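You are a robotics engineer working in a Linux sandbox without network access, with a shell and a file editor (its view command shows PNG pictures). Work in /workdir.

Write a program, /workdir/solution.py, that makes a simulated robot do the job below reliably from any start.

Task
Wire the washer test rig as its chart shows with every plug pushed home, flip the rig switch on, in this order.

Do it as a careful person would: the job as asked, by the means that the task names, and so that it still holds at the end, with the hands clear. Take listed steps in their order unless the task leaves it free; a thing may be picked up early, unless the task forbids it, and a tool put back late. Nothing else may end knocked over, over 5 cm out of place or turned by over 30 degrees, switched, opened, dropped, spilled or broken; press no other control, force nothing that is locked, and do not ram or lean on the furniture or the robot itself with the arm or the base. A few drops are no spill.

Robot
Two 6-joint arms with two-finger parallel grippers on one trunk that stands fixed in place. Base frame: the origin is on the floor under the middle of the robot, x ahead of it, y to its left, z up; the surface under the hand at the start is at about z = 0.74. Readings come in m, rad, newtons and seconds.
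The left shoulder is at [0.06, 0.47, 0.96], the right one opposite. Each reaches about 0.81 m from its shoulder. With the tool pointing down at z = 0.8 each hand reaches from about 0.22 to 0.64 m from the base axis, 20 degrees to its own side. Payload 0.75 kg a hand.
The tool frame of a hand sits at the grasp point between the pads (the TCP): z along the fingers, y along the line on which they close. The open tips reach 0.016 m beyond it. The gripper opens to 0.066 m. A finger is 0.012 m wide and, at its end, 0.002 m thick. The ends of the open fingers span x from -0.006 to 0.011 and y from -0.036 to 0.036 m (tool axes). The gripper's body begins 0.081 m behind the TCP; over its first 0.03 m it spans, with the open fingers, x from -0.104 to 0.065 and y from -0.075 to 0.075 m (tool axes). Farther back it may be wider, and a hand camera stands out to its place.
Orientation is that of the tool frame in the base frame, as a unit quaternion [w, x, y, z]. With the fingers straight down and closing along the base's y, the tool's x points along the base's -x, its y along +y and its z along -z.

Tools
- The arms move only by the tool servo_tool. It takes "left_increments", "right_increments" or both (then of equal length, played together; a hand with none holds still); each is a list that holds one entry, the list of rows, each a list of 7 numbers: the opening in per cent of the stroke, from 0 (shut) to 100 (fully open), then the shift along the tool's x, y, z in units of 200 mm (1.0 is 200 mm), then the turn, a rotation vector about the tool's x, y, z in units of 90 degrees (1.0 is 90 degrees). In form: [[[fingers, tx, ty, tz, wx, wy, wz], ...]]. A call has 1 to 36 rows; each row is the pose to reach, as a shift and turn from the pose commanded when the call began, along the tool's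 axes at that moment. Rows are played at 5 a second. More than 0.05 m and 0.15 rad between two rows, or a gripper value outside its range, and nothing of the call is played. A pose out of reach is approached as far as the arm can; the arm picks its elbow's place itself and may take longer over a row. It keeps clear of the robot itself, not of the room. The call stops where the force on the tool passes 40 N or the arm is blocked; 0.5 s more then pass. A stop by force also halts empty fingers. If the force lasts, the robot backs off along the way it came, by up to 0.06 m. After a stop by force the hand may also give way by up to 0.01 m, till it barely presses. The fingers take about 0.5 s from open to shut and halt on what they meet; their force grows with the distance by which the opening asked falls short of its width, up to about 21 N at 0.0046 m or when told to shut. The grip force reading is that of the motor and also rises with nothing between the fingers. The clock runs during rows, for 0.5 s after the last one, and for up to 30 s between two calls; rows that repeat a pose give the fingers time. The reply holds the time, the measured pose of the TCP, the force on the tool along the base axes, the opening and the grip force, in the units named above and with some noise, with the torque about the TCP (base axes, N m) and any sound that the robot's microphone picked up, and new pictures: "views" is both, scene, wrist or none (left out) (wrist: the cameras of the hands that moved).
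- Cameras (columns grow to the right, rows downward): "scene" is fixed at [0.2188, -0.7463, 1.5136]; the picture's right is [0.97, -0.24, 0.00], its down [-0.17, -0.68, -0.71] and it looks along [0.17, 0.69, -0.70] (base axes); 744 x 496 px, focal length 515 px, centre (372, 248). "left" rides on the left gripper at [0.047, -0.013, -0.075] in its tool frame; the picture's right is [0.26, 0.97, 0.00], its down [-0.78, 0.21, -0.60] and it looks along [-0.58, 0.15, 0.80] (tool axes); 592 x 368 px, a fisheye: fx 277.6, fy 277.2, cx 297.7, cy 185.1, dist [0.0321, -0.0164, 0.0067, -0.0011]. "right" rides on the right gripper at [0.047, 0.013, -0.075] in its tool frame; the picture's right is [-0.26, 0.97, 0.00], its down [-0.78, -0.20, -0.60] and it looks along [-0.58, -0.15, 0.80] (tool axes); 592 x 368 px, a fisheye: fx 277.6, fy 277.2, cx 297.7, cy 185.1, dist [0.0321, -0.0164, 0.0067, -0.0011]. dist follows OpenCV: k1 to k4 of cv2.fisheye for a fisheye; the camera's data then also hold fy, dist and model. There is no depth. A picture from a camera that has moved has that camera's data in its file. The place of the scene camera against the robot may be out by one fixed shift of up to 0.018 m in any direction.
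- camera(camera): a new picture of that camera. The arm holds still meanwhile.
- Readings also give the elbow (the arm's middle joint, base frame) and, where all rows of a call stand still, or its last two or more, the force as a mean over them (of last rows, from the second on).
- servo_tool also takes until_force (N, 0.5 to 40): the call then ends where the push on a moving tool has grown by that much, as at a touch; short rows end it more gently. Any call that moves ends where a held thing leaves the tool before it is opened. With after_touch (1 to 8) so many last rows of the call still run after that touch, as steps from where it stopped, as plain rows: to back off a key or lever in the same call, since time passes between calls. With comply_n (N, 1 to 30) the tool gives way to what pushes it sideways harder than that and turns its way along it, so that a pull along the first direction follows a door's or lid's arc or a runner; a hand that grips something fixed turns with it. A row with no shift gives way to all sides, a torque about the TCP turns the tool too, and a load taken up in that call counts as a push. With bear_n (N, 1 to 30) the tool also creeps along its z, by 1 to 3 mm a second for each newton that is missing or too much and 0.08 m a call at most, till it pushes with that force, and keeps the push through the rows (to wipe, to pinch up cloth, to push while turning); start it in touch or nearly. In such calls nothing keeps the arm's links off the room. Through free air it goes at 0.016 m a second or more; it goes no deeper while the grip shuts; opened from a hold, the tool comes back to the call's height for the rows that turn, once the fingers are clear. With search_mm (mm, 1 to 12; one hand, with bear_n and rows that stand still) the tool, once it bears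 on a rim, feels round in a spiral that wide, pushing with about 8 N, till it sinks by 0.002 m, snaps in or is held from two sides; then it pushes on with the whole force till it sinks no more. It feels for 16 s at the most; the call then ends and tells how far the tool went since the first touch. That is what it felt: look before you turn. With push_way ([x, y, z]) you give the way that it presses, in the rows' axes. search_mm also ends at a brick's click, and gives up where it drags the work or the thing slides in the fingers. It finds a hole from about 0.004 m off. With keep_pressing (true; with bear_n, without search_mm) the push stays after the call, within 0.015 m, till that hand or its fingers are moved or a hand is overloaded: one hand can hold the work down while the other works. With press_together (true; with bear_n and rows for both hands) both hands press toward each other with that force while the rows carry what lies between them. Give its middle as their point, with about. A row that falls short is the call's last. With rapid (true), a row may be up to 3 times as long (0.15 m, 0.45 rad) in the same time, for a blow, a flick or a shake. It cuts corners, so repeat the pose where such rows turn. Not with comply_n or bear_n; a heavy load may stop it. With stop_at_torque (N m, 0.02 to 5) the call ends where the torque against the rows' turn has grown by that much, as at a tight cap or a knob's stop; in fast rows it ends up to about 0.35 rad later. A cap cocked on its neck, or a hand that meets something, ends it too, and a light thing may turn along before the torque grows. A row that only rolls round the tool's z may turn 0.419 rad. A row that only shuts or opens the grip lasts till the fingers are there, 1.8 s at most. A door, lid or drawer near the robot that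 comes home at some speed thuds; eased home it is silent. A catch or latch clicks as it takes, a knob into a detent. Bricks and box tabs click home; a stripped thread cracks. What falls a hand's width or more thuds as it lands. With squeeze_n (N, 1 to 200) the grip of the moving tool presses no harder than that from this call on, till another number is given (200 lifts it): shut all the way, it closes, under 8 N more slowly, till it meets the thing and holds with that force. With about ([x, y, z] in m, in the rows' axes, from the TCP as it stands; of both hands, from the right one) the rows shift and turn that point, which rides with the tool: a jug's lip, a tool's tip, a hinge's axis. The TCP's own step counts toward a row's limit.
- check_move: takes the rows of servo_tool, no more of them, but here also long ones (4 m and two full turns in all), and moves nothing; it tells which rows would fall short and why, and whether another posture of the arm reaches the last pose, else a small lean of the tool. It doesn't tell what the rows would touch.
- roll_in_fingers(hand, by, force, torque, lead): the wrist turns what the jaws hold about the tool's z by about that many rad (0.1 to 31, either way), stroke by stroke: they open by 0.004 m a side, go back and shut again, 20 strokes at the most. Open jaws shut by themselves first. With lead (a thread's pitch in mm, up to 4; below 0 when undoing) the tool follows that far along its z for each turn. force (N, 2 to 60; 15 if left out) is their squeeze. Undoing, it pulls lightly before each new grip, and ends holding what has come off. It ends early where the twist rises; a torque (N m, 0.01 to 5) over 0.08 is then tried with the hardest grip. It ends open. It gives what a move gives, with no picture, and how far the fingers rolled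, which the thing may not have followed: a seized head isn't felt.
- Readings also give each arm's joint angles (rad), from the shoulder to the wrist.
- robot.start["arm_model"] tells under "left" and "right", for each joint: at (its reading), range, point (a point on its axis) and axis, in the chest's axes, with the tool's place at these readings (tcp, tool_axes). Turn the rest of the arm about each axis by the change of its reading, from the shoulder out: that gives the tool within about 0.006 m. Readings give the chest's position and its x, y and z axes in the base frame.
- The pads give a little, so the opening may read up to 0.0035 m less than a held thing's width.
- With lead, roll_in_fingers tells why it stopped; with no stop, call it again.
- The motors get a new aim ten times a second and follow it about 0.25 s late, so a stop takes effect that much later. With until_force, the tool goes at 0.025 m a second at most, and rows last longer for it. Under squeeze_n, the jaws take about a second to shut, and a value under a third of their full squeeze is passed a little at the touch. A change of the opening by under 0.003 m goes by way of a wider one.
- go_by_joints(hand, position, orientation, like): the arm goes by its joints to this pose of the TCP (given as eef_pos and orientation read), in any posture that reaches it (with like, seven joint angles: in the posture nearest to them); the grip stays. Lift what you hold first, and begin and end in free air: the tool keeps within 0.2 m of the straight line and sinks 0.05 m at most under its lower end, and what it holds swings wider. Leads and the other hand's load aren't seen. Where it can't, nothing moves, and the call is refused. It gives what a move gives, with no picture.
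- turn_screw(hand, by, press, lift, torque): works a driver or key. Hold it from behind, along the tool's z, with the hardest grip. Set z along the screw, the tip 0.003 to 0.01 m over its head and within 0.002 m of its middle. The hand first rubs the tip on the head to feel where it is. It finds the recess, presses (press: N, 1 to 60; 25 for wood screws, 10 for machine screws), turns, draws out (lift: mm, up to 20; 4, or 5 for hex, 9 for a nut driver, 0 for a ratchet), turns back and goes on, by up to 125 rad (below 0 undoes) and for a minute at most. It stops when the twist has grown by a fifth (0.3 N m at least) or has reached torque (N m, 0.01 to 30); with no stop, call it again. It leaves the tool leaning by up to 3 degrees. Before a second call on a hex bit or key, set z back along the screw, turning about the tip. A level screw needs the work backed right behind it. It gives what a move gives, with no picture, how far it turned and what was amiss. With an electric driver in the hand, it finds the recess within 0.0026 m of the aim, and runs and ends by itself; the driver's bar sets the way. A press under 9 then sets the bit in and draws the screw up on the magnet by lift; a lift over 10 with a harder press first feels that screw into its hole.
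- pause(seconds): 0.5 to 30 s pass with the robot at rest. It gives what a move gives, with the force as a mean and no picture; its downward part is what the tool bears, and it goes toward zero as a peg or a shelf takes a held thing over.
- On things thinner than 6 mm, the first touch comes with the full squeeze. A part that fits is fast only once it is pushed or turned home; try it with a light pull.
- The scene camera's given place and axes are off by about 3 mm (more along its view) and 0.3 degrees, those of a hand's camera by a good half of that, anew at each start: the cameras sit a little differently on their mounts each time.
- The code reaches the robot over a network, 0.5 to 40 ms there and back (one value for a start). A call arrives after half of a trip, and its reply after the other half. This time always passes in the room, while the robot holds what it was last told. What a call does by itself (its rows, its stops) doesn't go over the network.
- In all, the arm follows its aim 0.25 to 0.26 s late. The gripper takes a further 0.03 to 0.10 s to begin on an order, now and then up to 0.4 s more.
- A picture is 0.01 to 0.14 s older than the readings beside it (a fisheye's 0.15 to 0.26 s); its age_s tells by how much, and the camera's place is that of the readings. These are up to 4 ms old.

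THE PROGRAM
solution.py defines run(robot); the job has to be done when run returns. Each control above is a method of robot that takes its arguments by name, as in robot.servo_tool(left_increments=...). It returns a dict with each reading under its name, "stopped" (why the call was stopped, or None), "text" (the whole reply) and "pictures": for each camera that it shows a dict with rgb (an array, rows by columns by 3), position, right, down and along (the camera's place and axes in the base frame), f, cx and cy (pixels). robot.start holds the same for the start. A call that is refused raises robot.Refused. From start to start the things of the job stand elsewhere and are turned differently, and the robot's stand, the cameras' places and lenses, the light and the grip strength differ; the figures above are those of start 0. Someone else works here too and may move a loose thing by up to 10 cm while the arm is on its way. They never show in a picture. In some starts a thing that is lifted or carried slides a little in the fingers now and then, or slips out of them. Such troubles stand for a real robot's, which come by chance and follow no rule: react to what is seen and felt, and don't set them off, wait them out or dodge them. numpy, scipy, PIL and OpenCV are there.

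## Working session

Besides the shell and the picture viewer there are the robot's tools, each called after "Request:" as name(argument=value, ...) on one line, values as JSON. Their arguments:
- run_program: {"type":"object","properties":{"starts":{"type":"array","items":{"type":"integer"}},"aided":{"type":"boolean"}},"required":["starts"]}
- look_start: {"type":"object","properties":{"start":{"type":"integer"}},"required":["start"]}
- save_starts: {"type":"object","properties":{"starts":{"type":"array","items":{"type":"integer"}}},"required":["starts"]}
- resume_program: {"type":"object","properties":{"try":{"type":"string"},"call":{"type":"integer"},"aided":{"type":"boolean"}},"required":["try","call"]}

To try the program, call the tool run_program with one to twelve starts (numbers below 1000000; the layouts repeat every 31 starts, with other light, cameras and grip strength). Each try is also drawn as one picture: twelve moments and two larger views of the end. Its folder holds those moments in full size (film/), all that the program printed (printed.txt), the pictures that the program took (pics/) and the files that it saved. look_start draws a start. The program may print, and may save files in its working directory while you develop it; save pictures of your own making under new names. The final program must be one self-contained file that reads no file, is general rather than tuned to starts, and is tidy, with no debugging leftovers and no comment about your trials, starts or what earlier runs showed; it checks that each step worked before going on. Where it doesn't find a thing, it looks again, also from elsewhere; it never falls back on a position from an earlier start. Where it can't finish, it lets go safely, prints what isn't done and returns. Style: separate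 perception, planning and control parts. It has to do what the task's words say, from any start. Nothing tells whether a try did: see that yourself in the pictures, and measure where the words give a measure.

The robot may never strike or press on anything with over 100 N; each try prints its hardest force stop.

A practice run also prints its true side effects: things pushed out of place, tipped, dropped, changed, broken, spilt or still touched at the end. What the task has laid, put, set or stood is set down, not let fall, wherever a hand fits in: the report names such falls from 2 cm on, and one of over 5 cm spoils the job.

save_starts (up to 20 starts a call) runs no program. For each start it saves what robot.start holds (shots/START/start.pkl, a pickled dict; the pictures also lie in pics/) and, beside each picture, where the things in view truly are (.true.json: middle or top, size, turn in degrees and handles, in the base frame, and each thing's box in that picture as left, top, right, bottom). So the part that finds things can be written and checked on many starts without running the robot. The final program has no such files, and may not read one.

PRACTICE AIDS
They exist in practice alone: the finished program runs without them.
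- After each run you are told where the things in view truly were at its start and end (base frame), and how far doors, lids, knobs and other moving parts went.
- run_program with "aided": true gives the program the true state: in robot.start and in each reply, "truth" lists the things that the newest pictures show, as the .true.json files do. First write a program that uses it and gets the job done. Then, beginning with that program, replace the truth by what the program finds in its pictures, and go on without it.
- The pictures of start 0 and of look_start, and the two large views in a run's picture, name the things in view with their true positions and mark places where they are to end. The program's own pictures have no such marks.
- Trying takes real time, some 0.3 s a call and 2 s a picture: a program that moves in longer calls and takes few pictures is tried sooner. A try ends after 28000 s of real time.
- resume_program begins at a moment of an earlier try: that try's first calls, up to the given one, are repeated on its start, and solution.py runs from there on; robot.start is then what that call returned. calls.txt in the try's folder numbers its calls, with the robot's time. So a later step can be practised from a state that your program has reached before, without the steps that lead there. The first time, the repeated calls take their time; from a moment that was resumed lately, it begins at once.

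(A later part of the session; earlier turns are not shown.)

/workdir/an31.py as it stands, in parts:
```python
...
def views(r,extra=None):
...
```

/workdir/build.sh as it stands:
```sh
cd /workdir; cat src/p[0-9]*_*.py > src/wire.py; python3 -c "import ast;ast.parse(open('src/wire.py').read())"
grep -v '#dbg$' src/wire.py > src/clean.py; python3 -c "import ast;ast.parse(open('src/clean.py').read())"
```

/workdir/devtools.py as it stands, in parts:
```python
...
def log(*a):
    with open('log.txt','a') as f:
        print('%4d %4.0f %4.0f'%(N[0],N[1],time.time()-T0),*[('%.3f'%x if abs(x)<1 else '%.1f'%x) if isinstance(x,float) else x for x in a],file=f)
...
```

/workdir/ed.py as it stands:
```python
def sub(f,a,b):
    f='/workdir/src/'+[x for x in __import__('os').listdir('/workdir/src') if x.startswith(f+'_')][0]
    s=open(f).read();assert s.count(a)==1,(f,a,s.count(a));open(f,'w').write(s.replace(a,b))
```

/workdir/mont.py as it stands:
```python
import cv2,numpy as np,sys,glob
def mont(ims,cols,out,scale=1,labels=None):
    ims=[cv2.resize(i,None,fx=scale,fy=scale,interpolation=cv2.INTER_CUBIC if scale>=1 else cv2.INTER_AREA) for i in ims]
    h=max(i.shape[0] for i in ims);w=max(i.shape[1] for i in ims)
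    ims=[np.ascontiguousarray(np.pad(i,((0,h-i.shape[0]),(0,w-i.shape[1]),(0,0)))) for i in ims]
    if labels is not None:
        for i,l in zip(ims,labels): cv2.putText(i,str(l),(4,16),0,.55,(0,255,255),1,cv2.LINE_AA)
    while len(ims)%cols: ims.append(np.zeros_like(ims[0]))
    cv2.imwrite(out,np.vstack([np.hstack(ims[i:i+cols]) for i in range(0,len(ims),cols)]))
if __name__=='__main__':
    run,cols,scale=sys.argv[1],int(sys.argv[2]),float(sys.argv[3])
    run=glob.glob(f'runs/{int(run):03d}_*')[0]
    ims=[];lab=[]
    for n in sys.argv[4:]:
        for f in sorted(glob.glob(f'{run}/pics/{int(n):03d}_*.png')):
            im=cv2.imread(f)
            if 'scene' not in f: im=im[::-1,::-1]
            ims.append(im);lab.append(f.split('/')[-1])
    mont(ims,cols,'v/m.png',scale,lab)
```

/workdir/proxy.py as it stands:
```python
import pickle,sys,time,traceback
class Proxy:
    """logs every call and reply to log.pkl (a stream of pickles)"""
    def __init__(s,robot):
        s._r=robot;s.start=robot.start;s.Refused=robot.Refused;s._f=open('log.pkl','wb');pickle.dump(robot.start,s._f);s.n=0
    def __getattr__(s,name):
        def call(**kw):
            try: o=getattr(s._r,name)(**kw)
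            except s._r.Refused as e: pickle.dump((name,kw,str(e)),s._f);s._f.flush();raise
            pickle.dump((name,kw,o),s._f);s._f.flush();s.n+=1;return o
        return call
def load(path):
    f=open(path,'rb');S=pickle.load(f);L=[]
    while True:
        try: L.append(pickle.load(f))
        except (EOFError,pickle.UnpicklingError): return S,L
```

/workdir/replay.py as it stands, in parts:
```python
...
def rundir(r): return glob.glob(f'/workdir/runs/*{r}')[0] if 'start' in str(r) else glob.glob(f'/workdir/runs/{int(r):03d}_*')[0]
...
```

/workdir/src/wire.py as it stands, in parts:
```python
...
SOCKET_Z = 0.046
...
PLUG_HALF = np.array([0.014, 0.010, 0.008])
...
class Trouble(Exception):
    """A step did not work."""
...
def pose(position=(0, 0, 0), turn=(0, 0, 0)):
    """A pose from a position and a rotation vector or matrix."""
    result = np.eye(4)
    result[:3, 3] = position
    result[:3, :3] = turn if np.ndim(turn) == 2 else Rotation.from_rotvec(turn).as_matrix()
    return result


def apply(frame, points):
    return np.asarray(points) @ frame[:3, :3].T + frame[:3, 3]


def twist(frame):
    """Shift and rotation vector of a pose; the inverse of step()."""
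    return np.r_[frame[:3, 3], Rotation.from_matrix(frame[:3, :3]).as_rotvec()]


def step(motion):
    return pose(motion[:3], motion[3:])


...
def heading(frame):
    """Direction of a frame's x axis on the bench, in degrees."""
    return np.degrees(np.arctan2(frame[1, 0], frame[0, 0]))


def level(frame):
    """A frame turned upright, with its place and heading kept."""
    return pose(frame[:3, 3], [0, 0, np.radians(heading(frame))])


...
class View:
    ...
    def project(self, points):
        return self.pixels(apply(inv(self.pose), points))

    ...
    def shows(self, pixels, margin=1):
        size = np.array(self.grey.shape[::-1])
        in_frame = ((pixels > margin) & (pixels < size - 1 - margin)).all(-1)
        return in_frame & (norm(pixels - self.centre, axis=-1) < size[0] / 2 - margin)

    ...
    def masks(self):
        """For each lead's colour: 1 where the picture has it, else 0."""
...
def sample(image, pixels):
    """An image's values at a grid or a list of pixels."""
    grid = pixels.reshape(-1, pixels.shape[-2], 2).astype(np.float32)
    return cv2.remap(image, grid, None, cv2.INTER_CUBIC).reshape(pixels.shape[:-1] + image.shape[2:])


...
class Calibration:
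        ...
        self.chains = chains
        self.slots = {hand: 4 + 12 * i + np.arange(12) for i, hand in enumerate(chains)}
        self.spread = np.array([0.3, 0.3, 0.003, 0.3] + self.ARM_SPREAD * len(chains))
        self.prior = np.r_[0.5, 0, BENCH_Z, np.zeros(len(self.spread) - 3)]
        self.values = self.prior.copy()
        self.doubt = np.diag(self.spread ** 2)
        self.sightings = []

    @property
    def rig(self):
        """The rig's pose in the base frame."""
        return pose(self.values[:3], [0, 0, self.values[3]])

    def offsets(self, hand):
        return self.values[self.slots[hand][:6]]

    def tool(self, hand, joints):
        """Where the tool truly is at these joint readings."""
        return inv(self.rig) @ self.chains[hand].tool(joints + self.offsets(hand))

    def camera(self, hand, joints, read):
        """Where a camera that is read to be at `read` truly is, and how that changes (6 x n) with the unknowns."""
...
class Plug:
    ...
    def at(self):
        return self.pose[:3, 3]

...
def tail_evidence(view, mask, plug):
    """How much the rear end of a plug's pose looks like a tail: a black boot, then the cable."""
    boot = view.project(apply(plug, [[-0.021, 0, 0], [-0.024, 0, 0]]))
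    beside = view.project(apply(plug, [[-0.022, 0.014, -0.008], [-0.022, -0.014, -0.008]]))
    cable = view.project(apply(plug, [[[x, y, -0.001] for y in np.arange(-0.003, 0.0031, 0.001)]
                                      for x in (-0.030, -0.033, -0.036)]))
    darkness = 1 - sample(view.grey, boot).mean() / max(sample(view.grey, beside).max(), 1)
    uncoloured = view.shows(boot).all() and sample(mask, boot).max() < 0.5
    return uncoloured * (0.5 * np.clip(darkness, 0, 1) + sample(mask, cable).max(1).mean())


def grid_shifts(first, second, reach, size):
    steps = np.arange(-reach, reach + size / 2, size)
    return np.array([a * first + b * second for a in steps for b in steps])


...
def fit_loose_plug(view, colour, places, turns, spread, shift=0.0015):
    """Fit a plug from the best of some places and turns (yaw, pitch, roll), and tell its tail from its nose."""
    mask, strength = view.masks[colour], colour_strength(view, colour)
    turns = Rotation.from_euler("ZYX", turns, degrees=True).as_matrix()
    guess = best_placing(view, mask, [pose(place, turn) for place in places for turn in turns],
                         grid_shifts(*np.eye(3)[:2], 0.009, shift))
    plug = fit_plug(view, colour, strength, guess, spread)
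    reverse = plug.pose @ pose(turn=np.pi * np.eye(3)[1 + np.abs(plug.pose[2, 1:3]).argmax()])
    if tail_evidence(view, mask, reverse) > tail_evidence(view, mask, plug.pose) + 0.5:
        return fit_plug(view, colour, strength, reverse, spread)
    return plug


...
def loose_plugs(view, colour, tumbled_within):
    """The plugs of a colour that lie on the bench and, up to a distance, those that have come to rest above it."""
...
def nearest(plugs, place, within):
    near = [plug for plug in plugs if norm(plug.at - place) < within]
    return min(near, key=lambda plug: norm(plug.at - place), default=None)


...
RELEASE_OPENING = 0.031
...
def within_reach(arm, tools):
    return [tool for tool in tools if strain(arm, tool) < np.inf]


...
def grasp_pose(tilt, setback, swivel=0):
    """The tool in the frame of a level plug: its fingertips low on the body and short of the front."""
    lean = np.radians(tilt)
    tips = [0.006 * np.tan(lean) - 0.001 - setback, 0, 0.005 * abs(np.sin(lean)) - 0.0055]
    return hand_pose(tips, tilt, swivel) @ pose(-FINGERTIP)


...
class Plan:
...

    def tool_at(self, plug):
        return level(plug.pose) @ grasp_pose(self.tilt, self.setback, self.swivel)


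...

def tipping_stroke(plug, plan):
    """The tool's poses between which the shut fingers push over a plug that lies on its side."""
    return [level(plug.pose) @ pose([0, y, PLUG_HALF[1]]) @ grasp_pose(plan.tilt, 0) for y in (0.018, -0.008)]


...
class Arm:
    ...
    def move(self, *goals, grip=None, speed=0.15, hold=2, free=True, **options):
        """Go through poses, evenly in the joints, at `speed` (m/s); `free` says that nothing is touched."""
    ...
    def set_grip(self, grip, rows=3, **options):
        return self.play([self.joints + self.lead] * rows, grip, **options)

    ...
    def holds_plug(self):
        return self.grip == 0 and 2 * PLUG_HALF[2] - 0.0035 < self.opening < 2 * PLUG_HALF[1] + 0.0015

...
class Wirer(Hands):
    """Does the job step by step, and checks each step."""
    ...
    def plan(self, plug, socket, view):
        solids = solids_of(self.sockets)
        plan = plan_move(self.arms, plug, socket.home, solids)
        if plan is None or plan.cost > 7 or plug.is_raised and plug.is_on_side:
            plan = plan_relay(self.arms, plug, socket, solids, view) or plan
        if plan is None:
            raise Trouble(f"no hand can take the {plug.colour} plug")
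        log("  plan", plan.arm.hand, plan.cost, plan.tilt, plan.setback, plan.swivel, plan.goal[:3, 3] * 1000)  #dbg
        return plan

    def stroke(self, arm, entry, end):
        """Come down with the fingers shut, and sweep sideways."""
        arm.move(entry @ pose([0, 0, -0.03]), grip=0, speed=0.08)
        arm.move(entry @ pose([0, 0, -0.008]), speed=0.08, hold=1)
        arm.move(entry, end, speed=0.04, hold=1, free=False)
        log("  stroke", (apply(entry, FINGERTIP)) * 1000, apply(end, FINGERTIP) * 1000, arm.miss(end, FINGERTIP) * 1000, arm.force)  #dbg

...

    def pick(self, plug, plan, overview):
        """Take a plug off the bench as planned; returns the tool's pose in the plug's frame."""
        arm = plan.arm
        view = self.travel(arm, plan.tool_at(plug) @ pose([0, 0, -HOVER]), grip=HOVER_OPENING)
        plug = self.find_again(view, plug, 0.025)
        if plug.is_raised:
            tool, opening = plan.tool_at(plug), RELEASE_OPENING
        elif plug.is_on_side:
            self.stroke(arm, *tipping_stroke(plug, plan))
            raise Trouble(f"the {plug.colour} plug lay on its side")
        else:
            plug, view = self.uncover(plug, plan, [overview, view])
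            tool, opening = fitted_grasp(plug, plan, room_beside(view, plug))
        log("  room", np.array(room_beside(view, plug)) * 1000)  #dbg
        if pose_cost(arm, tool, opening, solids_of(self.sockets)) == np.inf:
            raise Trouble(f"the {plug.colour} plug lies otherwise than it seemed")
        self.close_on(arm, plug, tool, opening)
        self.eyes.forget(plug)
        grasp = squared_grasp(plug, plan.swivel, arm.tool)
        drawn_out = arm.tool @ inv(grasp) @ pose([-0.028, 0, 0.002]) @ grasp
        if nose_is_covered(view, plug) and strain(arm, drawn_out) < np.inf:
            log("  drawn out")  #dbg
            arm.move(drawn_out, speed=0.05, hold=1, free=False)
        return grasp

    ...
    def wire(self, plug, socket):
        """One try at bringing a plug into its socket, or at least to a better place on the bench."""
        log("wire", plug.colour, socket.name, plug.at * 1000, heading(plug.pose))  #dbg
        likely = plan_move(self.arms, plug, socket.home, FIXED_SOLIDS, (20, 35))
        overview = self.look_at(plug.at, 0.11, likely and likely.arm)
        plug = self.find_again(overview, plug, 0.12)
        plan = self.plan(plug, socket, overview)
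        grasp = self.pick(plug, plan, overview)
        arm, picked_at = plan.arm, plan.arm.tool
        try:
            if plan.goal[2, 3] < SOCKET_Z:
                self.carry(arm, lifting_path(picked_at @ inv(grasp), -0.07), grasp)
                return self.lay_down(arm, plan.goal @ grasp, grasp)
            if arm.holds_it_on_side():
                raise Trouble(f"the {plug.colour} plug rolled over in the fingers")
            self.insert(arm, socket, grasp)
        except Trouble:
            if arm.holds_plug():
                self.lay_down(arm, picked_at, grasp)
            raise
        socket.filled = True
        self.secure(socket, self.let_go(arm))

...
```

View /workdir/v/m.png

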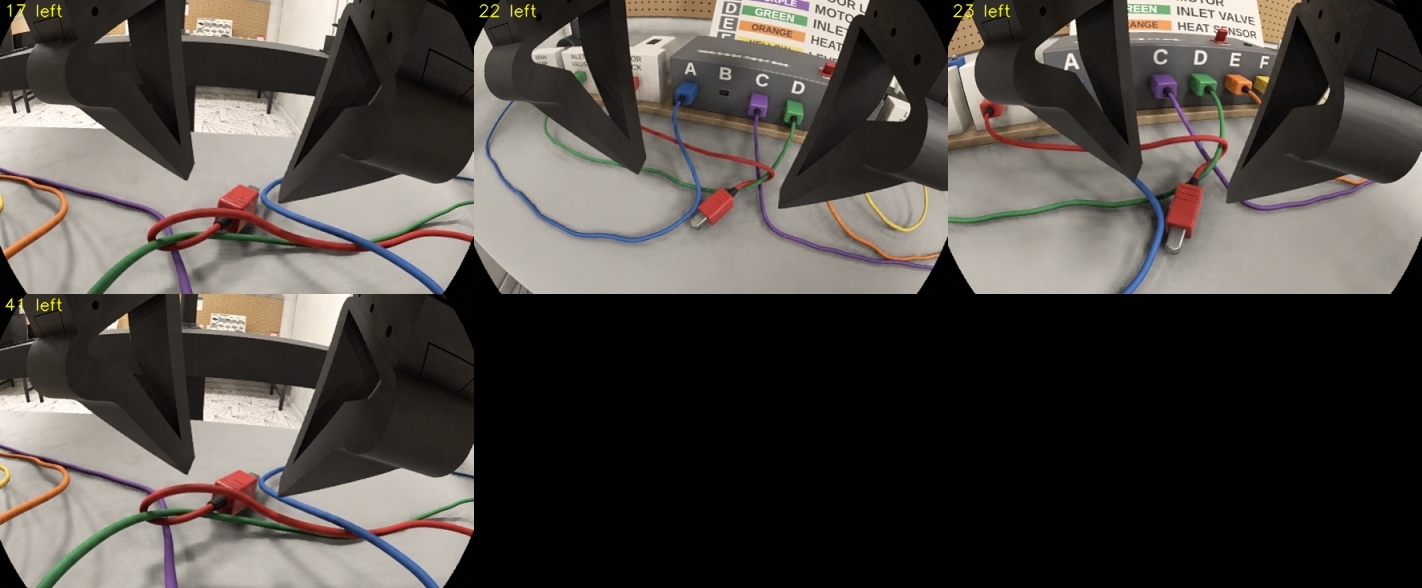

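```bash
cd /workdir; cat an31.py; echo ------; cat an34.py | head -40; echo -----; sed -n 1,110p src/p2_rig.py
```

```text
from replay import *
import time,gc
from mont import mont
import devtools
def views(r,extra=None):
    S,L=load(rundir(r)+'/log.pkl')
    if extra: L=L[:extra[1]]+load(rundir(extra[0])+'/log.pkl')[1]
    class R: start=S
    W=Wirer(R)
    for i,(name,kw,o) in enumerate(L):
        for a in W.arms:
            if a.hand+'_increments' in kw:
                a.note(o)
                if a.hand in o['pictures']:
                    v=W.eyes.place(a.hand,a.joints,o['pictures'][a.hand])
                    if v and a.opening>.025: yield i+1,v
def show(p): return f'{p.colour} {p.at*1000} ypr {Rotation.from_matrix(p.pose[:3,:3]).as_euler("ZYX",degrees=True)} fit {p.fit:.2f}'
if __name__=='__main__':
  for n,v in views('015_start93',('018_start93',77)):
    if n>77:
        t=time.time();print(n,[show(p) for p in loose_plugs(v,'RED',True)],time.time()-t,[show(p) for p in loose_plugs(v,'RED')])
------
from an31 import *
V=pickle.load(open('hang.pkl','rb'))
for n,v in V.items():
    p=loose_plugs(v,'RED',True)[0];print(show(p),sample(v.masks['RED'],v.project(apply(p.pose,[[x,0,0] for x in np.arange(-.016,-.028,-.001)]))))
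for r in sys.argv[1:]:
    k=0;T=[]
    for n,v in views(r):
        for c in HUES:
            t=time.time();a=loose_plugs(v,c,True);T.append(time.time()-t)
            for p in a:
                k+=1
                if p.at[2]>.0125 or 0.3<abs(p.pose[2,2])<.97: print(r,n,show(p),'dist %.2f'%norm(p.at-v.pose[:3,3]),'| flat',[show(q) for q in loose_plugs(v,c) if norm(q.at-p.at)<.06]);devtools.snap(v,p.pose,str(n))
    print(r,k,np.max(T),np.mean(T))
-----
# ======================================================================================
# Perception: pictures, and the rig's front in them
# ======================================================================================
class View:
    """One picture of a hand's fisheye camera; `pose` is set once the rig is known."""

    def __init__(self, picture):
        self.rgb = picture["rgb"]
        self.grey = cv2.cvtColor(self.rgb, cv2.COLOR_RGB2GRAY).astype(np.float32)
        self.focal = np.array([picture["f"], picture["fy"]])
        self.centre = np.array([picture["cx"], picture["cy"]])
        self.distortion = picture["dist"]
        self.read = axes_pose(picture["position"], [picture[k] for k in ("right", "down", "along")])
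        self.pose = None
        self.white = None

    def _stretch(self, angle):
        return 1 + sum(k * angle ** (2 * i + 2) for i, k in enumerate(self.distortion))

    def pixels(self, points):
        """Pixels of points given in the camera's own frame."""
        radius = np.hypot(points[..., 0], points[..., 1]) + 1e-12
        angle = np.arctan2(radius, points[..., 2])
        return points[..., :2] * (angle * self._stretch(angle) / radius)[..., None] * self.focal + self.centre

    def project(self, points):
        return self.pixels(apply(inv(self.pose), points))

    def rays(self, pixels):
        """Unit directions, in the rig's frame, that the pixels look along."""
        offset = (np.asarray(pixels) - self.centre) / self.focal
        angle = radius = norm(offset, axis=-1, keepdims=True)
        for _ in range(5):
            angle = radius / self._stretch(angle)
        return np.concatenate([unit(offset) * np.sin(angle), np.cos(angle)], -1) @ self.pose[:3, :3].T

    def pixel_rates(self, points):
        """Pixels of camera-frame points, and how they move (n x 2 x 6) as the camera does."""
        here = self.pixels(points)
        moved = [self.pixels(apply(step(-1e-6 * motion), points)) for motion in np.eye(6)]
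        return here, (np.stack(moved, -1) - here[..., None]) / 1e-6

    def shows(self, pixels, margin=1):
        size = np.array(self.grey.shape[::-1])
        in_frame = ((pixels > margin) & (pixels < size - 1 - margin)).all(-1)
        return in_frame & (norm(pixels - self.centre, axis=-1) < size[0] / 2 - margin)

    @cached_property
    def masks(self):
        """For each lead's colour: 1 where the picture has it, else 0."""
        balanced = cv2.GaussianBlur(self.rgb / self.white, (0, 0), 0.6).astype(np.float32)
        hue, saturation, value = cv2.split(cv2.cvtColor(balanced, cv2.COLOR_RGB2HSV))
        gaps = {colour: np.abs((hue - middle + 180) % 360 - 180) for colour, middle in HUES.items()}
        least = np.minimum(np.min(list(gaps.values()), 0), 25)
        wood = (np.abs(hue - WOOD_HUE) < 4) & (saturation < 0.52)
        vivid = (saturation > 0.38) & (saturation * value > 9) & ~wood
        return {colour: (vivid & (gap <= least)).astype(np.float32) for colour, gap in gaps.items()}

    def other_colours(self, colour):
        return np.max([mask for other, mask in self.masks.items() if other != colour], 0)


def sample(image, pixels):
    """An image's values at a grid or a list of pixels."""
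    grid = pixels.reshape(-1, pixels.shape[-2], 2).astype(np.float32)
    return cv2.remap(image, grid, None, cv2.INTER_CUBIC).reshape(pixels.shape[:-1] + image.shape[2:])


def find_mount(views, tool):
    """The tool's pose in its camera's frame, from pictures of the open fingers and the tool's read pose.

    The fingers stay dark while the bench moves behind them, so the brightest of all shows their tips.
    """
    view, mount = views[-1], inv(views[-1].read) @ tool
    grey = np.max([view.grey for view in views], 0)
    window = np.stack(np.meshgrid(*[np.arange(-16, 16, 0.2)] * 2), -1)
    corners, found = apply(mount, FINGER_CORNERS), []
    for corner, side in zip(corners, np.sign(FINGER_CORNERS[:, 1])):
        expected, beyond = view.pixels(np.array([corner, corner + mount[:3, :3] @ [0.001, -0.0006 * side, 0.001]]))
        seen = sample(grey, expected + window)
        _, patches = cv2.connectedComponents(np.uint8(seen < np.mean(np.percentile(seen, [5, 60]))))
        dark = window[patches == 1 + np.bincount(patches.ravel(), minlength=2)[1:].argmax()]
        found.append(expected + dark[(dark @ (beyond - expected)).argmax()])
    shift = np.zeros(3)
    for _ in range(3):
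        pixels, rates = view.pixel_rates(corners + shift)
        shift -= np.linalg.lstsq(rates[..., :3].reshape(4, 3), (found - pixels).ravel(), rcond=None)[0]
    plausible = norm(shift) < 0.008 and np.abs(found - pixels).max() < 1.2
    log("mount", shift @ mount[:3, :3] * 1000, np.abs(found - pixels).max())  #dbg
    return pose(shift * plausible) @ mount


ART_SCALE = 10000
ART_BORDER = 100
DARK_PAINT, LIGHT_PAINT, INK = 0.25, 0.8, 0.1


@dataclass
class Mark:
    """A patch of the rig's front: its middle, its half size and a drawing with a border round it."""
    at: np.ndarray
    half: np.ndarray
    art: np.ndarray


def make_mark(y, z, art, margin):
    half = (np.array(art.shape[::-1]) / 2 - ART_BORDER) / ART_SCALE + margin
    return Mark(np.array([0, y, z]), half, art.astype(np.float32))
```

```bash
cd /workdir; cat replay.py | head -30; cat > an35.py <<'E'
from an31 import *
import re
out=[]
def grab(r,extra=None,off=0):
    d=rundir(extra[0] if extra else r);ev={}
    for l in open(d+'/log.txt'):
        w=l[15:].split()
        if w and w[0]=='wire': c=w[1]
        if w and w[0]=='seen':
            n=[float(x) for x in re.findall(r'-?\d+\.?\d*',l[15:])];ev[int(l[:4])+off]=(c,np.array(n[:3])/1000)
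    for n,v in views(r,extra):
        if n in ev:
            p=nearest(loose_plugs(v,ev[n][0],.22),ev[n][1],.02)
            if p:
                v.__dict__.pop('masks',None);g=v.grey;v=copy.copy(v);v.grey=None
                out.append(((extra[0] if extra else r),n-off,v,p.colour,p.pose,p.fit))
for r in ['020_start101','020_start103','020_start104','020_start96','020_start99','015_start93']:
    grab(r);print(r,len(out),flush=True);gc.collect()
grab('014_start74',('021_start74',196),196)
pickle.dump(out,open('seen.pkl','wb'));print(len(out))
E
time python3 an35.py
```

```text
import sys,glob,pickle,os;sys.path.insert(0,'/workdir/src')
import wire
from wire import *
from proxy import load
np.set_printoptions(suppress=True,linewidth=220,precision=1)
def rundir(r): return glob.glob(f'/workdir/runs/*{r}')[0] if 'start' in str(r) else glob.glob(f'/workdir/runs/{int(r):03d}_*')[0]
def replay(r,fresh=False):
    d=rundir(r);f=d+'/views.pkl'
    if os.path.exists(f) and not fresh: return pickle.load(open(f,'rb'))
    S,L=load(d+'/log.pkl')
    class R: start=S
    W=Wirer(R);V={}
    for i,(name,kw,o) in enumerate(L):
        for a in W.arms:
            if a.hand+'_increments' in kw:
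                a.note(o)
                if a.hand in o['pictures']:
                    v=W.eyes.place(a.hand,a.joints,o['pictures'][a.hand])
                    if v: v.hand,v.tool,v.opening,v.joints,v.rig=a.hand,a.tool,a.opening,a.joints,W.calibration.rig;V[i+1]=v
    pickle.dump(V,open(f,'wb'));return V
020_start101 29
020_start103 56
020_start104 86
020_start96 111
020_start99 142
015_start93 168
182
real	1m49.909s
user	1m48.808s
sys	0m1.130s
```

```bash
cd /workdir; cat > an36.py <<'E'
from an31 import *
D=pickle.load(open('seen.pkl','rb'))
def ev(view,mask,plug):
    axis=view.project(apply(plug,[[x,0,0] for x in np.arange(-0.015,-0.0255,-0.001)]))
    beside=view.project(apply(plug,[[-0.022,0.014,-0.008],[-0.022,-0.014,-0.008]]))
    bright=view.rgb.max(-1).astype(np.float32)
    dark=1-np.sort(sample(bright,axis))[:3].mean()/max(sample(bright,beside).max(),1)
    cable=view.project(apply(plug,[[[x,y*(-x-.024)/.012*1.5,-0.001] for y in np.arange(-0.003,0.0031,0.001)] for x in (-0.030,-0.033,-0.036)]))
    return dark,sample(mask,cable).max(1).mean()
A=[]
for r,n,v,c,P,f in D:
    v.grey=cv2.cvtColor(v.rgb,cv2.COLOR_RGB2GRAY).astype(np.float32);m=v.masks[c]
    rev=P@pose(turn=np.pi*np.eye(3)[1+np.abs(P[2,1:3]).argmax()])
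    a,b=ev(v,m,P),ev(v,m,rev);o=tail_evidence(v,m,P),tail_evidence(v,m,rev)
    if '021' in r or a[0]<.6 or b[0]>.55 or a[1]<.5 or b[1]>.3: print(r,n,c,'head %4.0f'%heading(P),'own %.2f %.2f  rev %.2f %.2f | old %.2f %.2f'%(*a,*b,*o))
    if '021' not in r: A.append([*a,*b])
    v.grey=None;v.__dict__.pop('masks')
np.set_printoptions(precision=2);print(np.percentile(A,[0,5,50,95,100],axis=0))
E
python3 an36.py
```

```text
020_start101 17 BLUE head   -2 own 0.80 1.04  rev 0.58 0.00 | old 0.00 0.29
020_start101 61 PURPLE head    2 own 0.81 1.07  rev 0.57 0.00 | old 0.00 0.29
020_start101 76 ORANGE head    2 own 0.81 1.07  rev 0.57 0.00 | old 0.00 0.30
020_start101 77 ORANGE head    2 own 0.83 1.02  rev 0.58 0.00 | old 0.00 0.00
020_start101 93 ORANGE head   -0 own 0.80 1.05  rev 0.61 0.00 | old 0.00 0.22
020_start101 192 GREEN head   35 own 0.85 1.04  rev 0.60 0.00 | old 0.00 0.00
020_start103 58 PURPLE head   -0 own 0.80 1.03  rev 0.65 0.00 | old 0.00 0.33
020_start103 59 PURPLE head    1 own 0.80 1.09  rev 0.66 0.00 | old 0.00 0.00
020_start103 126 BLUE head    2 own 0.91 1.06  rev -0.21 0.43 | old 1.19 0.00
020_start103 141 RED head   -6 own 0.89 1.05  rev -0.12 1.06 | old 0.00 0.00
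020_start104 46 YELLOW head  -33 own 0.76 1.00  rev 0.64 0.00 | old 0.00 0.29
020_start104 99 BLUE head    6 own 0.83 1.04  rev 0.64 0.00 | old 0.00 0.32
020_start104 100 BLUE head    6 own 0.84 1.07  rev 0.60 0.00 | old 0.00 0.00
020_start104 117 PURPLE head    4 own 0.81 1.05  rev 0.62 0.00 | old 0.00 0.00
020_start104 132 ORANGE head   -3 own -0.05 1.03  rev -0.53 0.00 | old 1.06 0.00
020_start96 72 YELLOW head  -44 own 0.79 1.04  rev 0.64 0.00 | old 0.00 0.27
020_start96 114 RED head   23 own 0.81 0.41  rev 0.29 0.00 | old 0.00 0.07
020_start96 115 RED head   24 own 0.77 0.39  rev -0.47 0.00 | old 0.00 0.00
020_start99 154 ORANGE head   -4 own 0.80 1.08  rev 0.63 0.00 | old 0.00 0.31
020_start99 204 ORANGE head  -39 own 0.74 1.05  rev 0.57 0.00 | old 0.00 0.19
015_start93 16 GREEN head   10 own 0.87 1.07  rev 0.24 0.75 | old 0.00 0.00
015_start93 45 BLUE head   -8 own 0.79 1.03  rev 0.60 0.00 | old 0.00 0.21
015_start93 81 RED head   64 own 0.76 0.40  rev 0.26 0.00 | old 0.00 0.02
015_start93 131 ORANGE head    1 own 0.80 1.08  rev 0.57 0.00 | old 0.00 0.29
015_start93 132 ORANGE head    1 own 0.80 1.07  rev 0.62 0.00 | old 0.00 0.00
021_start74 3 RED head  137 own 0.73 1.11  rev 0.44 0.00 | old 0.00 0.15
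021_start74 4 RED head  -43 own 0.16 0.00  rev 0.84 1.00 | old 0.00 0.00
021_start74 16 RED head  150 own 0.74 1.07  rev 0.48 0.00 | old 1.46 0.11
021_start74 17 RED head  -34 own -0.17 1.10  rev 0.87 1.04 | old 0.00 0.00
021_start74 22 RED head  -33 own 0.45 0.00  rev 0.74 1.04 | old 0.08 1.41
021_start74 23 RED head  -33 own 0.61 0.00  rev 0.85 1.13 | old 0.00 0.00
021_start74 28 RED head  -34 own 0.35 0.00  rev 0.73 1.06 | old 0.08 0.00
021_start74 29 RED head  -34 own 0.55 0.00  rev 0.86 1.12 | old 0.00 0.00
021_start74 34 RED head  -35 own 0.43 0.00  rev 0.73 1.07 | old 0.08 0.00
021_start74 35 RED head  -35 own 0.55 0.00  rev 0.86 1.11 | old 0.00 0.00
021_start74 40 RED head  141 own 0.75 1.06  rev 0.30 0.00 | old 0.00 0.01
021_start74 41 RED head  144 own 0.92 1.04  rev 0.23 0.32 | old 0.00 0.00
021_start74 56 BLUE head    3 own 0.85 1.08  rev 0.51 0.00 | old 0.00 0.00
021_start74 57 BLUE head    3 own 0.88 1.05  rev 0.21 0.00 | old 0.00 0.00
[[-0.05  0.39 -0.53  0.  ]
 [ 0.76  1.   -0.21  0.  ]
 [ 0.81  1.05  0.27  0.  ]
 [ 0.88  1.1   0.6   0.  ]
 [ 0.92  1.13  0.66  1.06]]
```

```bash
cd /workdir; cat ed.py; cat > e1.py <<'E'
from ed import sub
sub('p3','''    boot = view.project(apply(plug, [[-0.021, 0, 0], [-0.024, 0, 0]]))
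    beside = view.project(apply(plug, [[-0.022, 0.014, -0.008], [-0.022, -0.014, -0.008]]))
    cable = view.project(apply(plug, [[[x, y, -0.001] for y in np.arange(-0.003, 0.0031, 0.001)]
                                      for x in (-0.030, -0.033, -0.036)]))
    darkness = 1 - sample(view.grey, boot).mean() / max(sample(view.grey, beside).max(), 1)
    uncoloured = view.shows(boot).all() and sample(mask, boot).max() < 0.5
    return uncoloured * (0.5 * np.clip(darkness, 0, 1) + sample(mask, cable).max(1).mean())
''','''    brightness = view.rgb.max(-1).astype(np.float32)
    boot = sample(brightness, view.project(apply(plug, np.outer(np.linspace(0.015, 0.025, 11), [-1, 0, 0]))))
    around = sample(brightness, view.project(plug[:3, 3] + grid_shifts(*np.eye(3)[:2], 0.03, 0.006)))
    cable = [[[-0.024 - x, x * slant, -0.001] for slant in np.linspace(-0.4, 0.4, 7)] for x in (0.006, 0.009, 0.012)]
    darkness = 1 - np.sort(boot)[:3].mean() / max(np.percentile(around, 75), 1)
    return np.clip(darkness, 0, 1) + sample(mask, view.project(apply(plug, cable))).max(1).mean()
''')
sub('p3','tail_evidence(view, mask, plug.pose) + 0.5:','tail_evidence(view, mask, plug.pose) + 0.4:')
sub('p5','''def tipping_stroke(plug, plan):
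    """The tool's poses between which the shut fingers push over a plug that lies on its side."""
    return [level(plug.pose) @ pose([0, y, PLUG_HALF[1]]) @ grasp_pose(plan.tilt, 0) for y in (0.018, -0.008)]
''','''def tipping_stroke(plug, plan, side):
    """The tool's poses between which the shut fingers push a plug that lies on its side over to one side."""
    return [level(plug.pose) @ pose([0, side * y, 0.018 - plug.at[2]]) @ grasp_pose(plan.tilt, 0) for y in (-0.017, 0.01)]
''')
sub('p5','''    def tool_at(self, plug):
        return level''','''    @property
    def is_relay(self):
        return self.goal[2, 3] < SOCKET_Z

    def tool_at(self, plug):
        return level''')
sub('p7','''        if plan is None or plan.cost > 7 or plug.is_raised and plug.is_on_side:
''','''        is_awkward = plug.is_on_side and (plug.is_raised or abs(heading(plug.pose)) > 70 or socket.tries % 3 == 0)
        if plan is None or plan.cost > 7 or is_awkward:
''')
sub('p7','''    def pick(self, plug, plan, overview):''','''    def pick(self, plug, plan, overview, tries):''')
sub('p7','''        if plug.is_raised:
            tool, opening = plan.tool_at(plug), RELEASE_OPENING
        elif plug.is_on_side:
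            self.stroke(arm, *tipping_stroke(plug, plan))
            raise Trouble(f"the {plug.colour} plug lay on its side")
        else:
''','''        if plug.is_on_side and not plan.is_relay and not plug.is_raised:
            self.stroke(arm, *tipping_stroke(plug, plan, (-1) ** tries))
            raise Trouble(f"the {plug.colour} plug lay on its side")
        if plug.is_raised or plug.is_on_side:
            tool, opening = plan.tool_at(plug), RELEASE_OPENING
        else:
''')
sub('p7','grasp = self.pick(plug, plan, overview)','grasp = self.pick(plug, plan, overview, socket.tries)')
sub('p7','if plan.goal[2, 3] < SOCKET_Z:','if plan.is_relay:')
E
python3 e1.py; sh build.sh
cat > an36.py <<'E'
from an31 import *
D=pickle.load(open('seen.pkl','rb'))
A=[]
for r,n,v,c,P,f in D:
    v.grey=cv2.cvtColor(v.rgb,cv2.COLOR_RGB2GRAY).astype(np.float32);m=v.masks[c]
    rev=P@pose(turn=np.pi*np.eye(3)[1+np.abs(P[2,1:3]).argmax()])
    o=tail_evidence(v,m,P),tail_evidence(v,m,rev)
    if '021' in r or o[0]-o[1]<.9: print(r,n,c,'head %4.0f'%heading(P),'%.2f %.2f'%o)
    if '021' not in r: A.append([*o,o[0]-o[1]])
    v.grey=None;v.__dict__.pop('masks')
np.set_printoptions(precision=2);print(np.percentile(A,[0,5,50,95,100],axis=0))
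E
python3 an36.py
```

```text
def sub(f,a,b):
    f='/workdir/src/'+[x for x in __import__('os').listdir('/workdir/src') if x.startswith(f+'_')][0]
    s=open(f).read();assert s.count(a)==1,(f,a,s.count(a));open(f,'w').write(s.replace(a,b))
020_start103 141 RED head   -6 1.99 1.17
020_start96 114 RED head   23 1.25 0.36
015_start93 16 GREEN head   10 1.94 1.04
015_start93 81 RED head   64 1.19 0.39
021_start74 3 RED head  137 1.87 0.53
021_start74 4 RED head  -43 0.09 1.85
021_start74 16 RED head  150 1.88 0.48
021_start74 17 RED head  -34 1.12 1.92
021_start74 22 RED head  -33 0.48 1.84
021_start74 23 RED head  -33 0.57 1.88
021_start74 28 RED head  -34 0.41 1.85
021_start74 29 RED head  -34 0.54 1.94
021_start74 34 RED head  -35 0.47 1.85
021_start74 35 RED head  -35 0.50 1.99
021_start74 40 RED head  141 1.85 0.40
021_start74 41 RED head  144 1.99 0.55
021_start74 56 BLUE head    3 1.90 0.57
021_start74 57 BLUE head    3 1.88 0.19
[[1.08 0.   0.8 ]
 [1.63 0.1  1.11]
 [1.87 0.4  1.45]
 [1.94 0.69 1.78]
 [2.03 1.17 1.92]]
```

```bash
cd /workdir; cat > inject.py <<'E'


# ---- dev harness: emulate slips
_carry = Wirer.carry
_rng = [None]
def _faulty_carry(self, arm, path, grasp, **options):
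    if _rng[0] is None:
        _rng[0] = np.random.default_rng(int(abs(self.calibration.rig[0, 3]) * 1e7))
    rng = _rng[0]
    if len(path) > 2 and rng.random() < 0.33:
        ways = within_reach(arm, [way @ grasp for way in path])
        k = rng.integers(1, len(ways))
        mid = ways[k - 1] @ step(rng.random() * twist(inv(ways[k - 1]) @ ways[k]))
        arm.move(*ways[:k], *within_reach(arm, [mid]), speed=0.1, hold=0)
        arm.set_grip(0.027, 3)
        arm.set_grip(0, 3)
        log("TROUBLE INJECTED at", (arm.tool @ inv(grasp))[:3, 3] * 1000, arm.opening * 1000)
    return _carry(self, arm, path, grasp, **options) if arm.holds_plug() else _raise()
def _raise():
    raise Trouble("the plug slipped out of the fingers")
Wirer.carry = _faulty_carry
E
cat src/wire.py inject.py > solution.py; python3 -c "import solution"
```

```text
(no output)
```

Request:
run_program(starts=[112,113,114,115], aided=true)

```text
start 112: the program ran to its end; ended at 557 s after 296 calls; force stops 0; side effects: none; picture: runs/023_start112/film.png
truly, at the start (base frame, m): blue lead middle [0.235, 0.123, 0.691]; blue plug middle [0.37, -0.047, 0.751], turned -84.0 degrees; blue plug middle [0.312, 0.352, 0.748], turned -68.0 degrees; green lead middle [0.286, 0.193, 0.742]; green plug middle [0.367, 0.051, 0.748], turned -97.0 degrees; green plug middle [0.403, 0.339, 0.748], turned -97.0 degrees; red lead middle [0.39, 0.074, 0.743]; red plug middle [0.48, 0.004, 0.748], turned -74.0 degrees; red plug middle [0.432, 0.178, 0.748], turned -74.0 degrees; yellow lead middle [0.363, -0.253, 0.743]; yellow plug middle [0.457, -0.191, 0.748], turned -109.0 degrees; yellow plug middle [0.399, -0.361, 0.748], turned -109.0 degrees; orange lead middle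 [0.326, -0.28, 0.745]; orange plug middle [0.427, -0.13, 0.748], turned -86.0 degrees; orange plug middle [0.421, -0.422, 0.748], turned -86.0 degrees; purple lead middle [0.343, -0.283, 0.743]
truly, at the end (base frame, m): blue lead middle [0.378, 0.192, 0.755]; blue plug middle [0.526, 0.06, 0.786], turned -90.0 degrees; blue plug middle [0.526, 0.345, 0.786], turned -90.0 degrees; green lead middle [0.436, 0.075, 0.766]; green plug middle [0.525, -0.072, 0.786], turned -90.0 degrees; green plug middle [0.525, 0.245, 0.786], turned -90.0 degrees; red lead middle [0.451, 0.084, 0.769]; red plug middle [0.526, 0.016, 0.786], turned -90.0 degrees; red plug middle [0.526, 0.145, 0.786], turned -90.0 degrees; yellow lead middle [0.446, -0.203, 0.77]; yellow plug middle [0.526, -0.16, 0.786], turned -90.0 degrees; yellow plug middle [0.526, -0.245, 0.786], turned -90.0 degrees; orange lead middle [0.418, -0.23, 0.76]; orange plug middle [0.525, -0.116, 0.786], turned -90.0 degrees; orange plug middle [0.526, -0.345, 0.786], turned -90.0 degrees; purple lead middle [0.401, -0.241, 0.754]
Setback: the plug slipped out of the fingers.
Setback: the plug slipped out of the fingers.
Setback: the plug slipped out of the fingers.
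Setback: the plug slipped out of the fingers.
Setback: the plug slipped out of the fingers.
Setback: the plug slipped out of the fingers.
Setback: the plug slipped out of the fingers.
Setback: the plug slipped out of the fingers.
Done: every plug is home and the rig is switched on.

start 113: the program ran to its end; ended at 623 s after 338 calls; force stops 0; side effects: none; picture: runs/023_start113/film.png
truly, at the start (base frame, m): blue lead middle [0.301, 0.234, 0.742]; blue plug middle [0.469, 0.067, 0.748], turned -77.0 degrees; blue plug middle [0.383, 0.457, 0.748], turned -78.0 degrees; green lead middle [0.342, 0.298, 0.743]; green plug middle [0.381, 0.15, 0.748], turned -108.0 degrees; green plug middle [0.47, 0.425, 0.748], turned -108.0 degrees; red lead middle [0.409, 0.223, 0.743]; red plug middle [0.484, 0.138, 0.748], turned -86.0 degrees; red plug middle [0.472, 0.318, 0.748], turned -86.0 degrees; yellow lead middle [0.38, -0.233, 0.743]; yellow plug middle [0.409, -0.121, 0.748], turned -65.0 degrees; yellow plug middle [0.474, -0.281, 0.748], turned -58.0 degrees; orange lead middle [0.344, -0.181, 0.743]; orange plug middle [0.454, -0.043, 0.748], turned -90.0 degrees; orange plug middle [0.435, -0.332, 0.748], turned -95.0 degrees; purple lead middle [0.292, -0.198, 0.743]
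truly, at the end (base frame, m): blue lead middle [0.382, 0.299, 0.755]; blue plug middle [0.526, 0.16, 0.786], turned -90.0 degrees; blue plug middle [0.525, 0.445, 0.786], turned -91.0 degrees; green lead middle [0.45, 0.171, 0.772]; green plug middle [0.526, 0.028, 0.786], turned -91.0 degrees; green plug middle [0.525, 0.345, 0.786], turned -89.0 degrees; red lead middle [0.449, 0.18, 0.771]; red plug middle [0.526, 0.116, 0.786], turned -90.0 degrees; red plug middle [0.526, 0.245, 0.786], turned -90.0 degrees; yellow lead middle [0.446, -0.105, 0.766]; yellow plug middle [0.526, -0.06, 0.786], turned -90.0 degrees; yellow plug middle [0.525, -0.145, 0.786], turned -90.0 degrees; orange lead middle [0.43, -0.124, 0.758]; orange plug middle [0.526, -0.016, 0.786], turned -90.0 degrees; orange plug middle [0.526, -0.245, 0.785], turned -90.0 degrees; purple lead middle [0.401, -0.133, 0.754]
Setback: the plug slipped out of the fingers.
Setback: the plug slipped out of the fingers.
Setback: the plug slipped out of the fingers.
Setback: the plug slipped out of the fingers.
Setback: the plug slipped out of the fingers.
Setback: the plug slipped out of the fingers.
Setback: the plug slipped out of the fingers.
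Setback: the plug slipped out of the fingers.
Done: every plug is home and the rig is switched on.

start 114: the program ran to its end; ended at 438 s after 244 calls; force stops 0; side effects: none; picture: runs/023_start114/film.png
truly, at the start (base frame, m): blue lead middle [0.274, 0.211, 0.73]; blue plug middle [0.438, 0.039, 0.748], turned -79.0 degrees; blue plug middle [0.36, 0.432, 0.748], turned -80.0 degrees; green lead middle [0.369, 0.228, 0.743]; green plug middle [0.466, 0.082, 0.748], turned -90.0 degrees; green plug middle [0.468, 0.372, 0.748], turned -90.0 degrees; red lead middle [0.319, 0.223, 0.744]; red plug middle [0.395, 0.14, 0.748], turned -85.0 degrees; red plug middle [0.38, 0.319, 0.748], turned -85.0 degrees; yellow lead middle [0.358, -0.237, 0.743]; yellow plug middle [0.442, -0.161, 0.748], turned -100.0 degrees; yellow plug middle [0.41, -0.338, 0.748], turned -100.0 degrees; orange lead middle [0.321, -0.24, 0.744]; orange plug middle [0.432, -0.099, 0.748], turned -88.0 degrees; orange plug middle [0.413, -0.387, 0.748], turned -93.0 degrees; purple lead middle [0.342, -0.248, 0.743]
truly, at the end (base frame, m): blue lead middle [0.377, 0.246, 0.755]; blue plug middle [0.526, 0.11, 0.786], turned -90.0 degrees; blue plug middle [0.525, 0.395, 0.786], turned -90.0 degrees; green lead middle [0.438, 0.136, 0.76]; green plug middle [0.526, -0.022, 0.786], turned -90.0 degrees; green plug middle [0.525, 0.295, 0.786], turned -89.0 degrees; red lead middle [0.449, 0.13, 0.771]; red plug middle [0.526, 0.066, 0.786], turned -90.0 degrees; red plug middle [0.526, 0.195, 0.786], turned -90.0 degrees; yellow lead middle [0.446, -0.152, 0.77]; yellow plug middle [0.526, -0.11, 0.786], turned -90.0 degrees; yellow plug middle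 [0.526, -0.195, 0.786], turned -90.0 degrees; orange lead middle [0.418, -0.178, 0.76]; orange plug middle [0.526, -0.066, 0.785], turned -90.0 degrees; orange plug middle [0.526, -0.295, 0.786], turned -90.0 degrees; purple lead middle [0.405, -0.201, 0.755]
Setback: the plug slipped out of the fingers.
Setback: the plug slipped out of the fingers.
Setback: the plug slipped out of the fingers.
Done: every plug is home and the rig is switched on.

start 115: the program ran to its end; ended at 563 s after 307 calls; force stops 0; side effects: none; picture: runs/023_start115/film.png
truly, at the start (base frame, m): blue lead middle [0.253, 0.15, 0.707]; blue plug middle [0.411, -0.019, 0.748], turned -83.0 degrees; blue plug middle [0.326, 0.372, 0.748], turned -76.0 degrees; green lead middle [0.297, 0.174, 0.743]; green plug middle [0.395, 0.028, 0.748], turned -90.0 degrees; green plug middle [0.396, 0.318, 0.748], turned -90.0 degrees; red lead middle [0.378, 0.168, 0.743]; red plug middle [0.433, 0.07, 0.748], turned -98.0 degrees; red plug middle [0.459, 0.248, 0.748], turned -98.0 degrees; yellow lead middle [0.381, -0.282, 0.743]; yellow plug middle [0.46, -0.201, 0.748], turned -97.0 degrees; yellow plug middle [0.439, -0.38, 0.748], turned -97.0 degrees; orange lead middle [0.342, -0.282, 0.744]; orange plug middle [0.424, -0.15, 0.748], turned -100.0 degrees; orange plug middle [0.456, -0.437, 0.748], turned -99.0 degrees; purple lead middle [0.32, -0.278, 0.743]
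truly, at the end (base frame, m): blue lead middle [0.414, 0.171, 0.757]; blue plug middle [0.526, 0.06, 0.785], turned -90.0 degrees; blue plug middle [0.526, 0.345, 0.786], turned -90.0 degrees; green lead middle [0.435, 0.092, 0.765]; green plug middle [0.526, -0.072, 0.786], turned -90.0 degrees; green plug middle [0.526, 0.246, 0.786], turned -92.0 degrees; red lead middle [0.45, 0.08, 0.77]; red plug middle [0.526, 0.016, 0.786], turned -90.0 degrees; red plug middle [0.526, 0.145, 0.786], turned -90.0 degrees; yellow lead middle [0.445, -0.203, 0.769]; yellow plug middle [0.525, -0.16, 0.786], turned -90.0 degrees; yellow plug middle [0.526, -0.245, 0.786], turned -90.0 degrees; orange lead middle [0.417, -0.232, 0.758]; orange plug middle [0.526, -0.116, 0.786], turned -90.0 degrees; orange plug middle [0.525, -0.345, 0.786], turned -90.0 degrees; purple lead middle [0.405, -0.231, 0.755]
Setback: the plug slipped out of the fingers.
Setback: the plug slipped out of the fingers.
Setback: the plug slipped out of the fingers.
Setback: the plug slipped out of the fingers.
Setback: the plug slipped out of the fingers.
Setback: the RED plug didn't go into B.
Setback: the plug slipped out of the fingers.
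Done: every plug is home and the rig is switched on.
```

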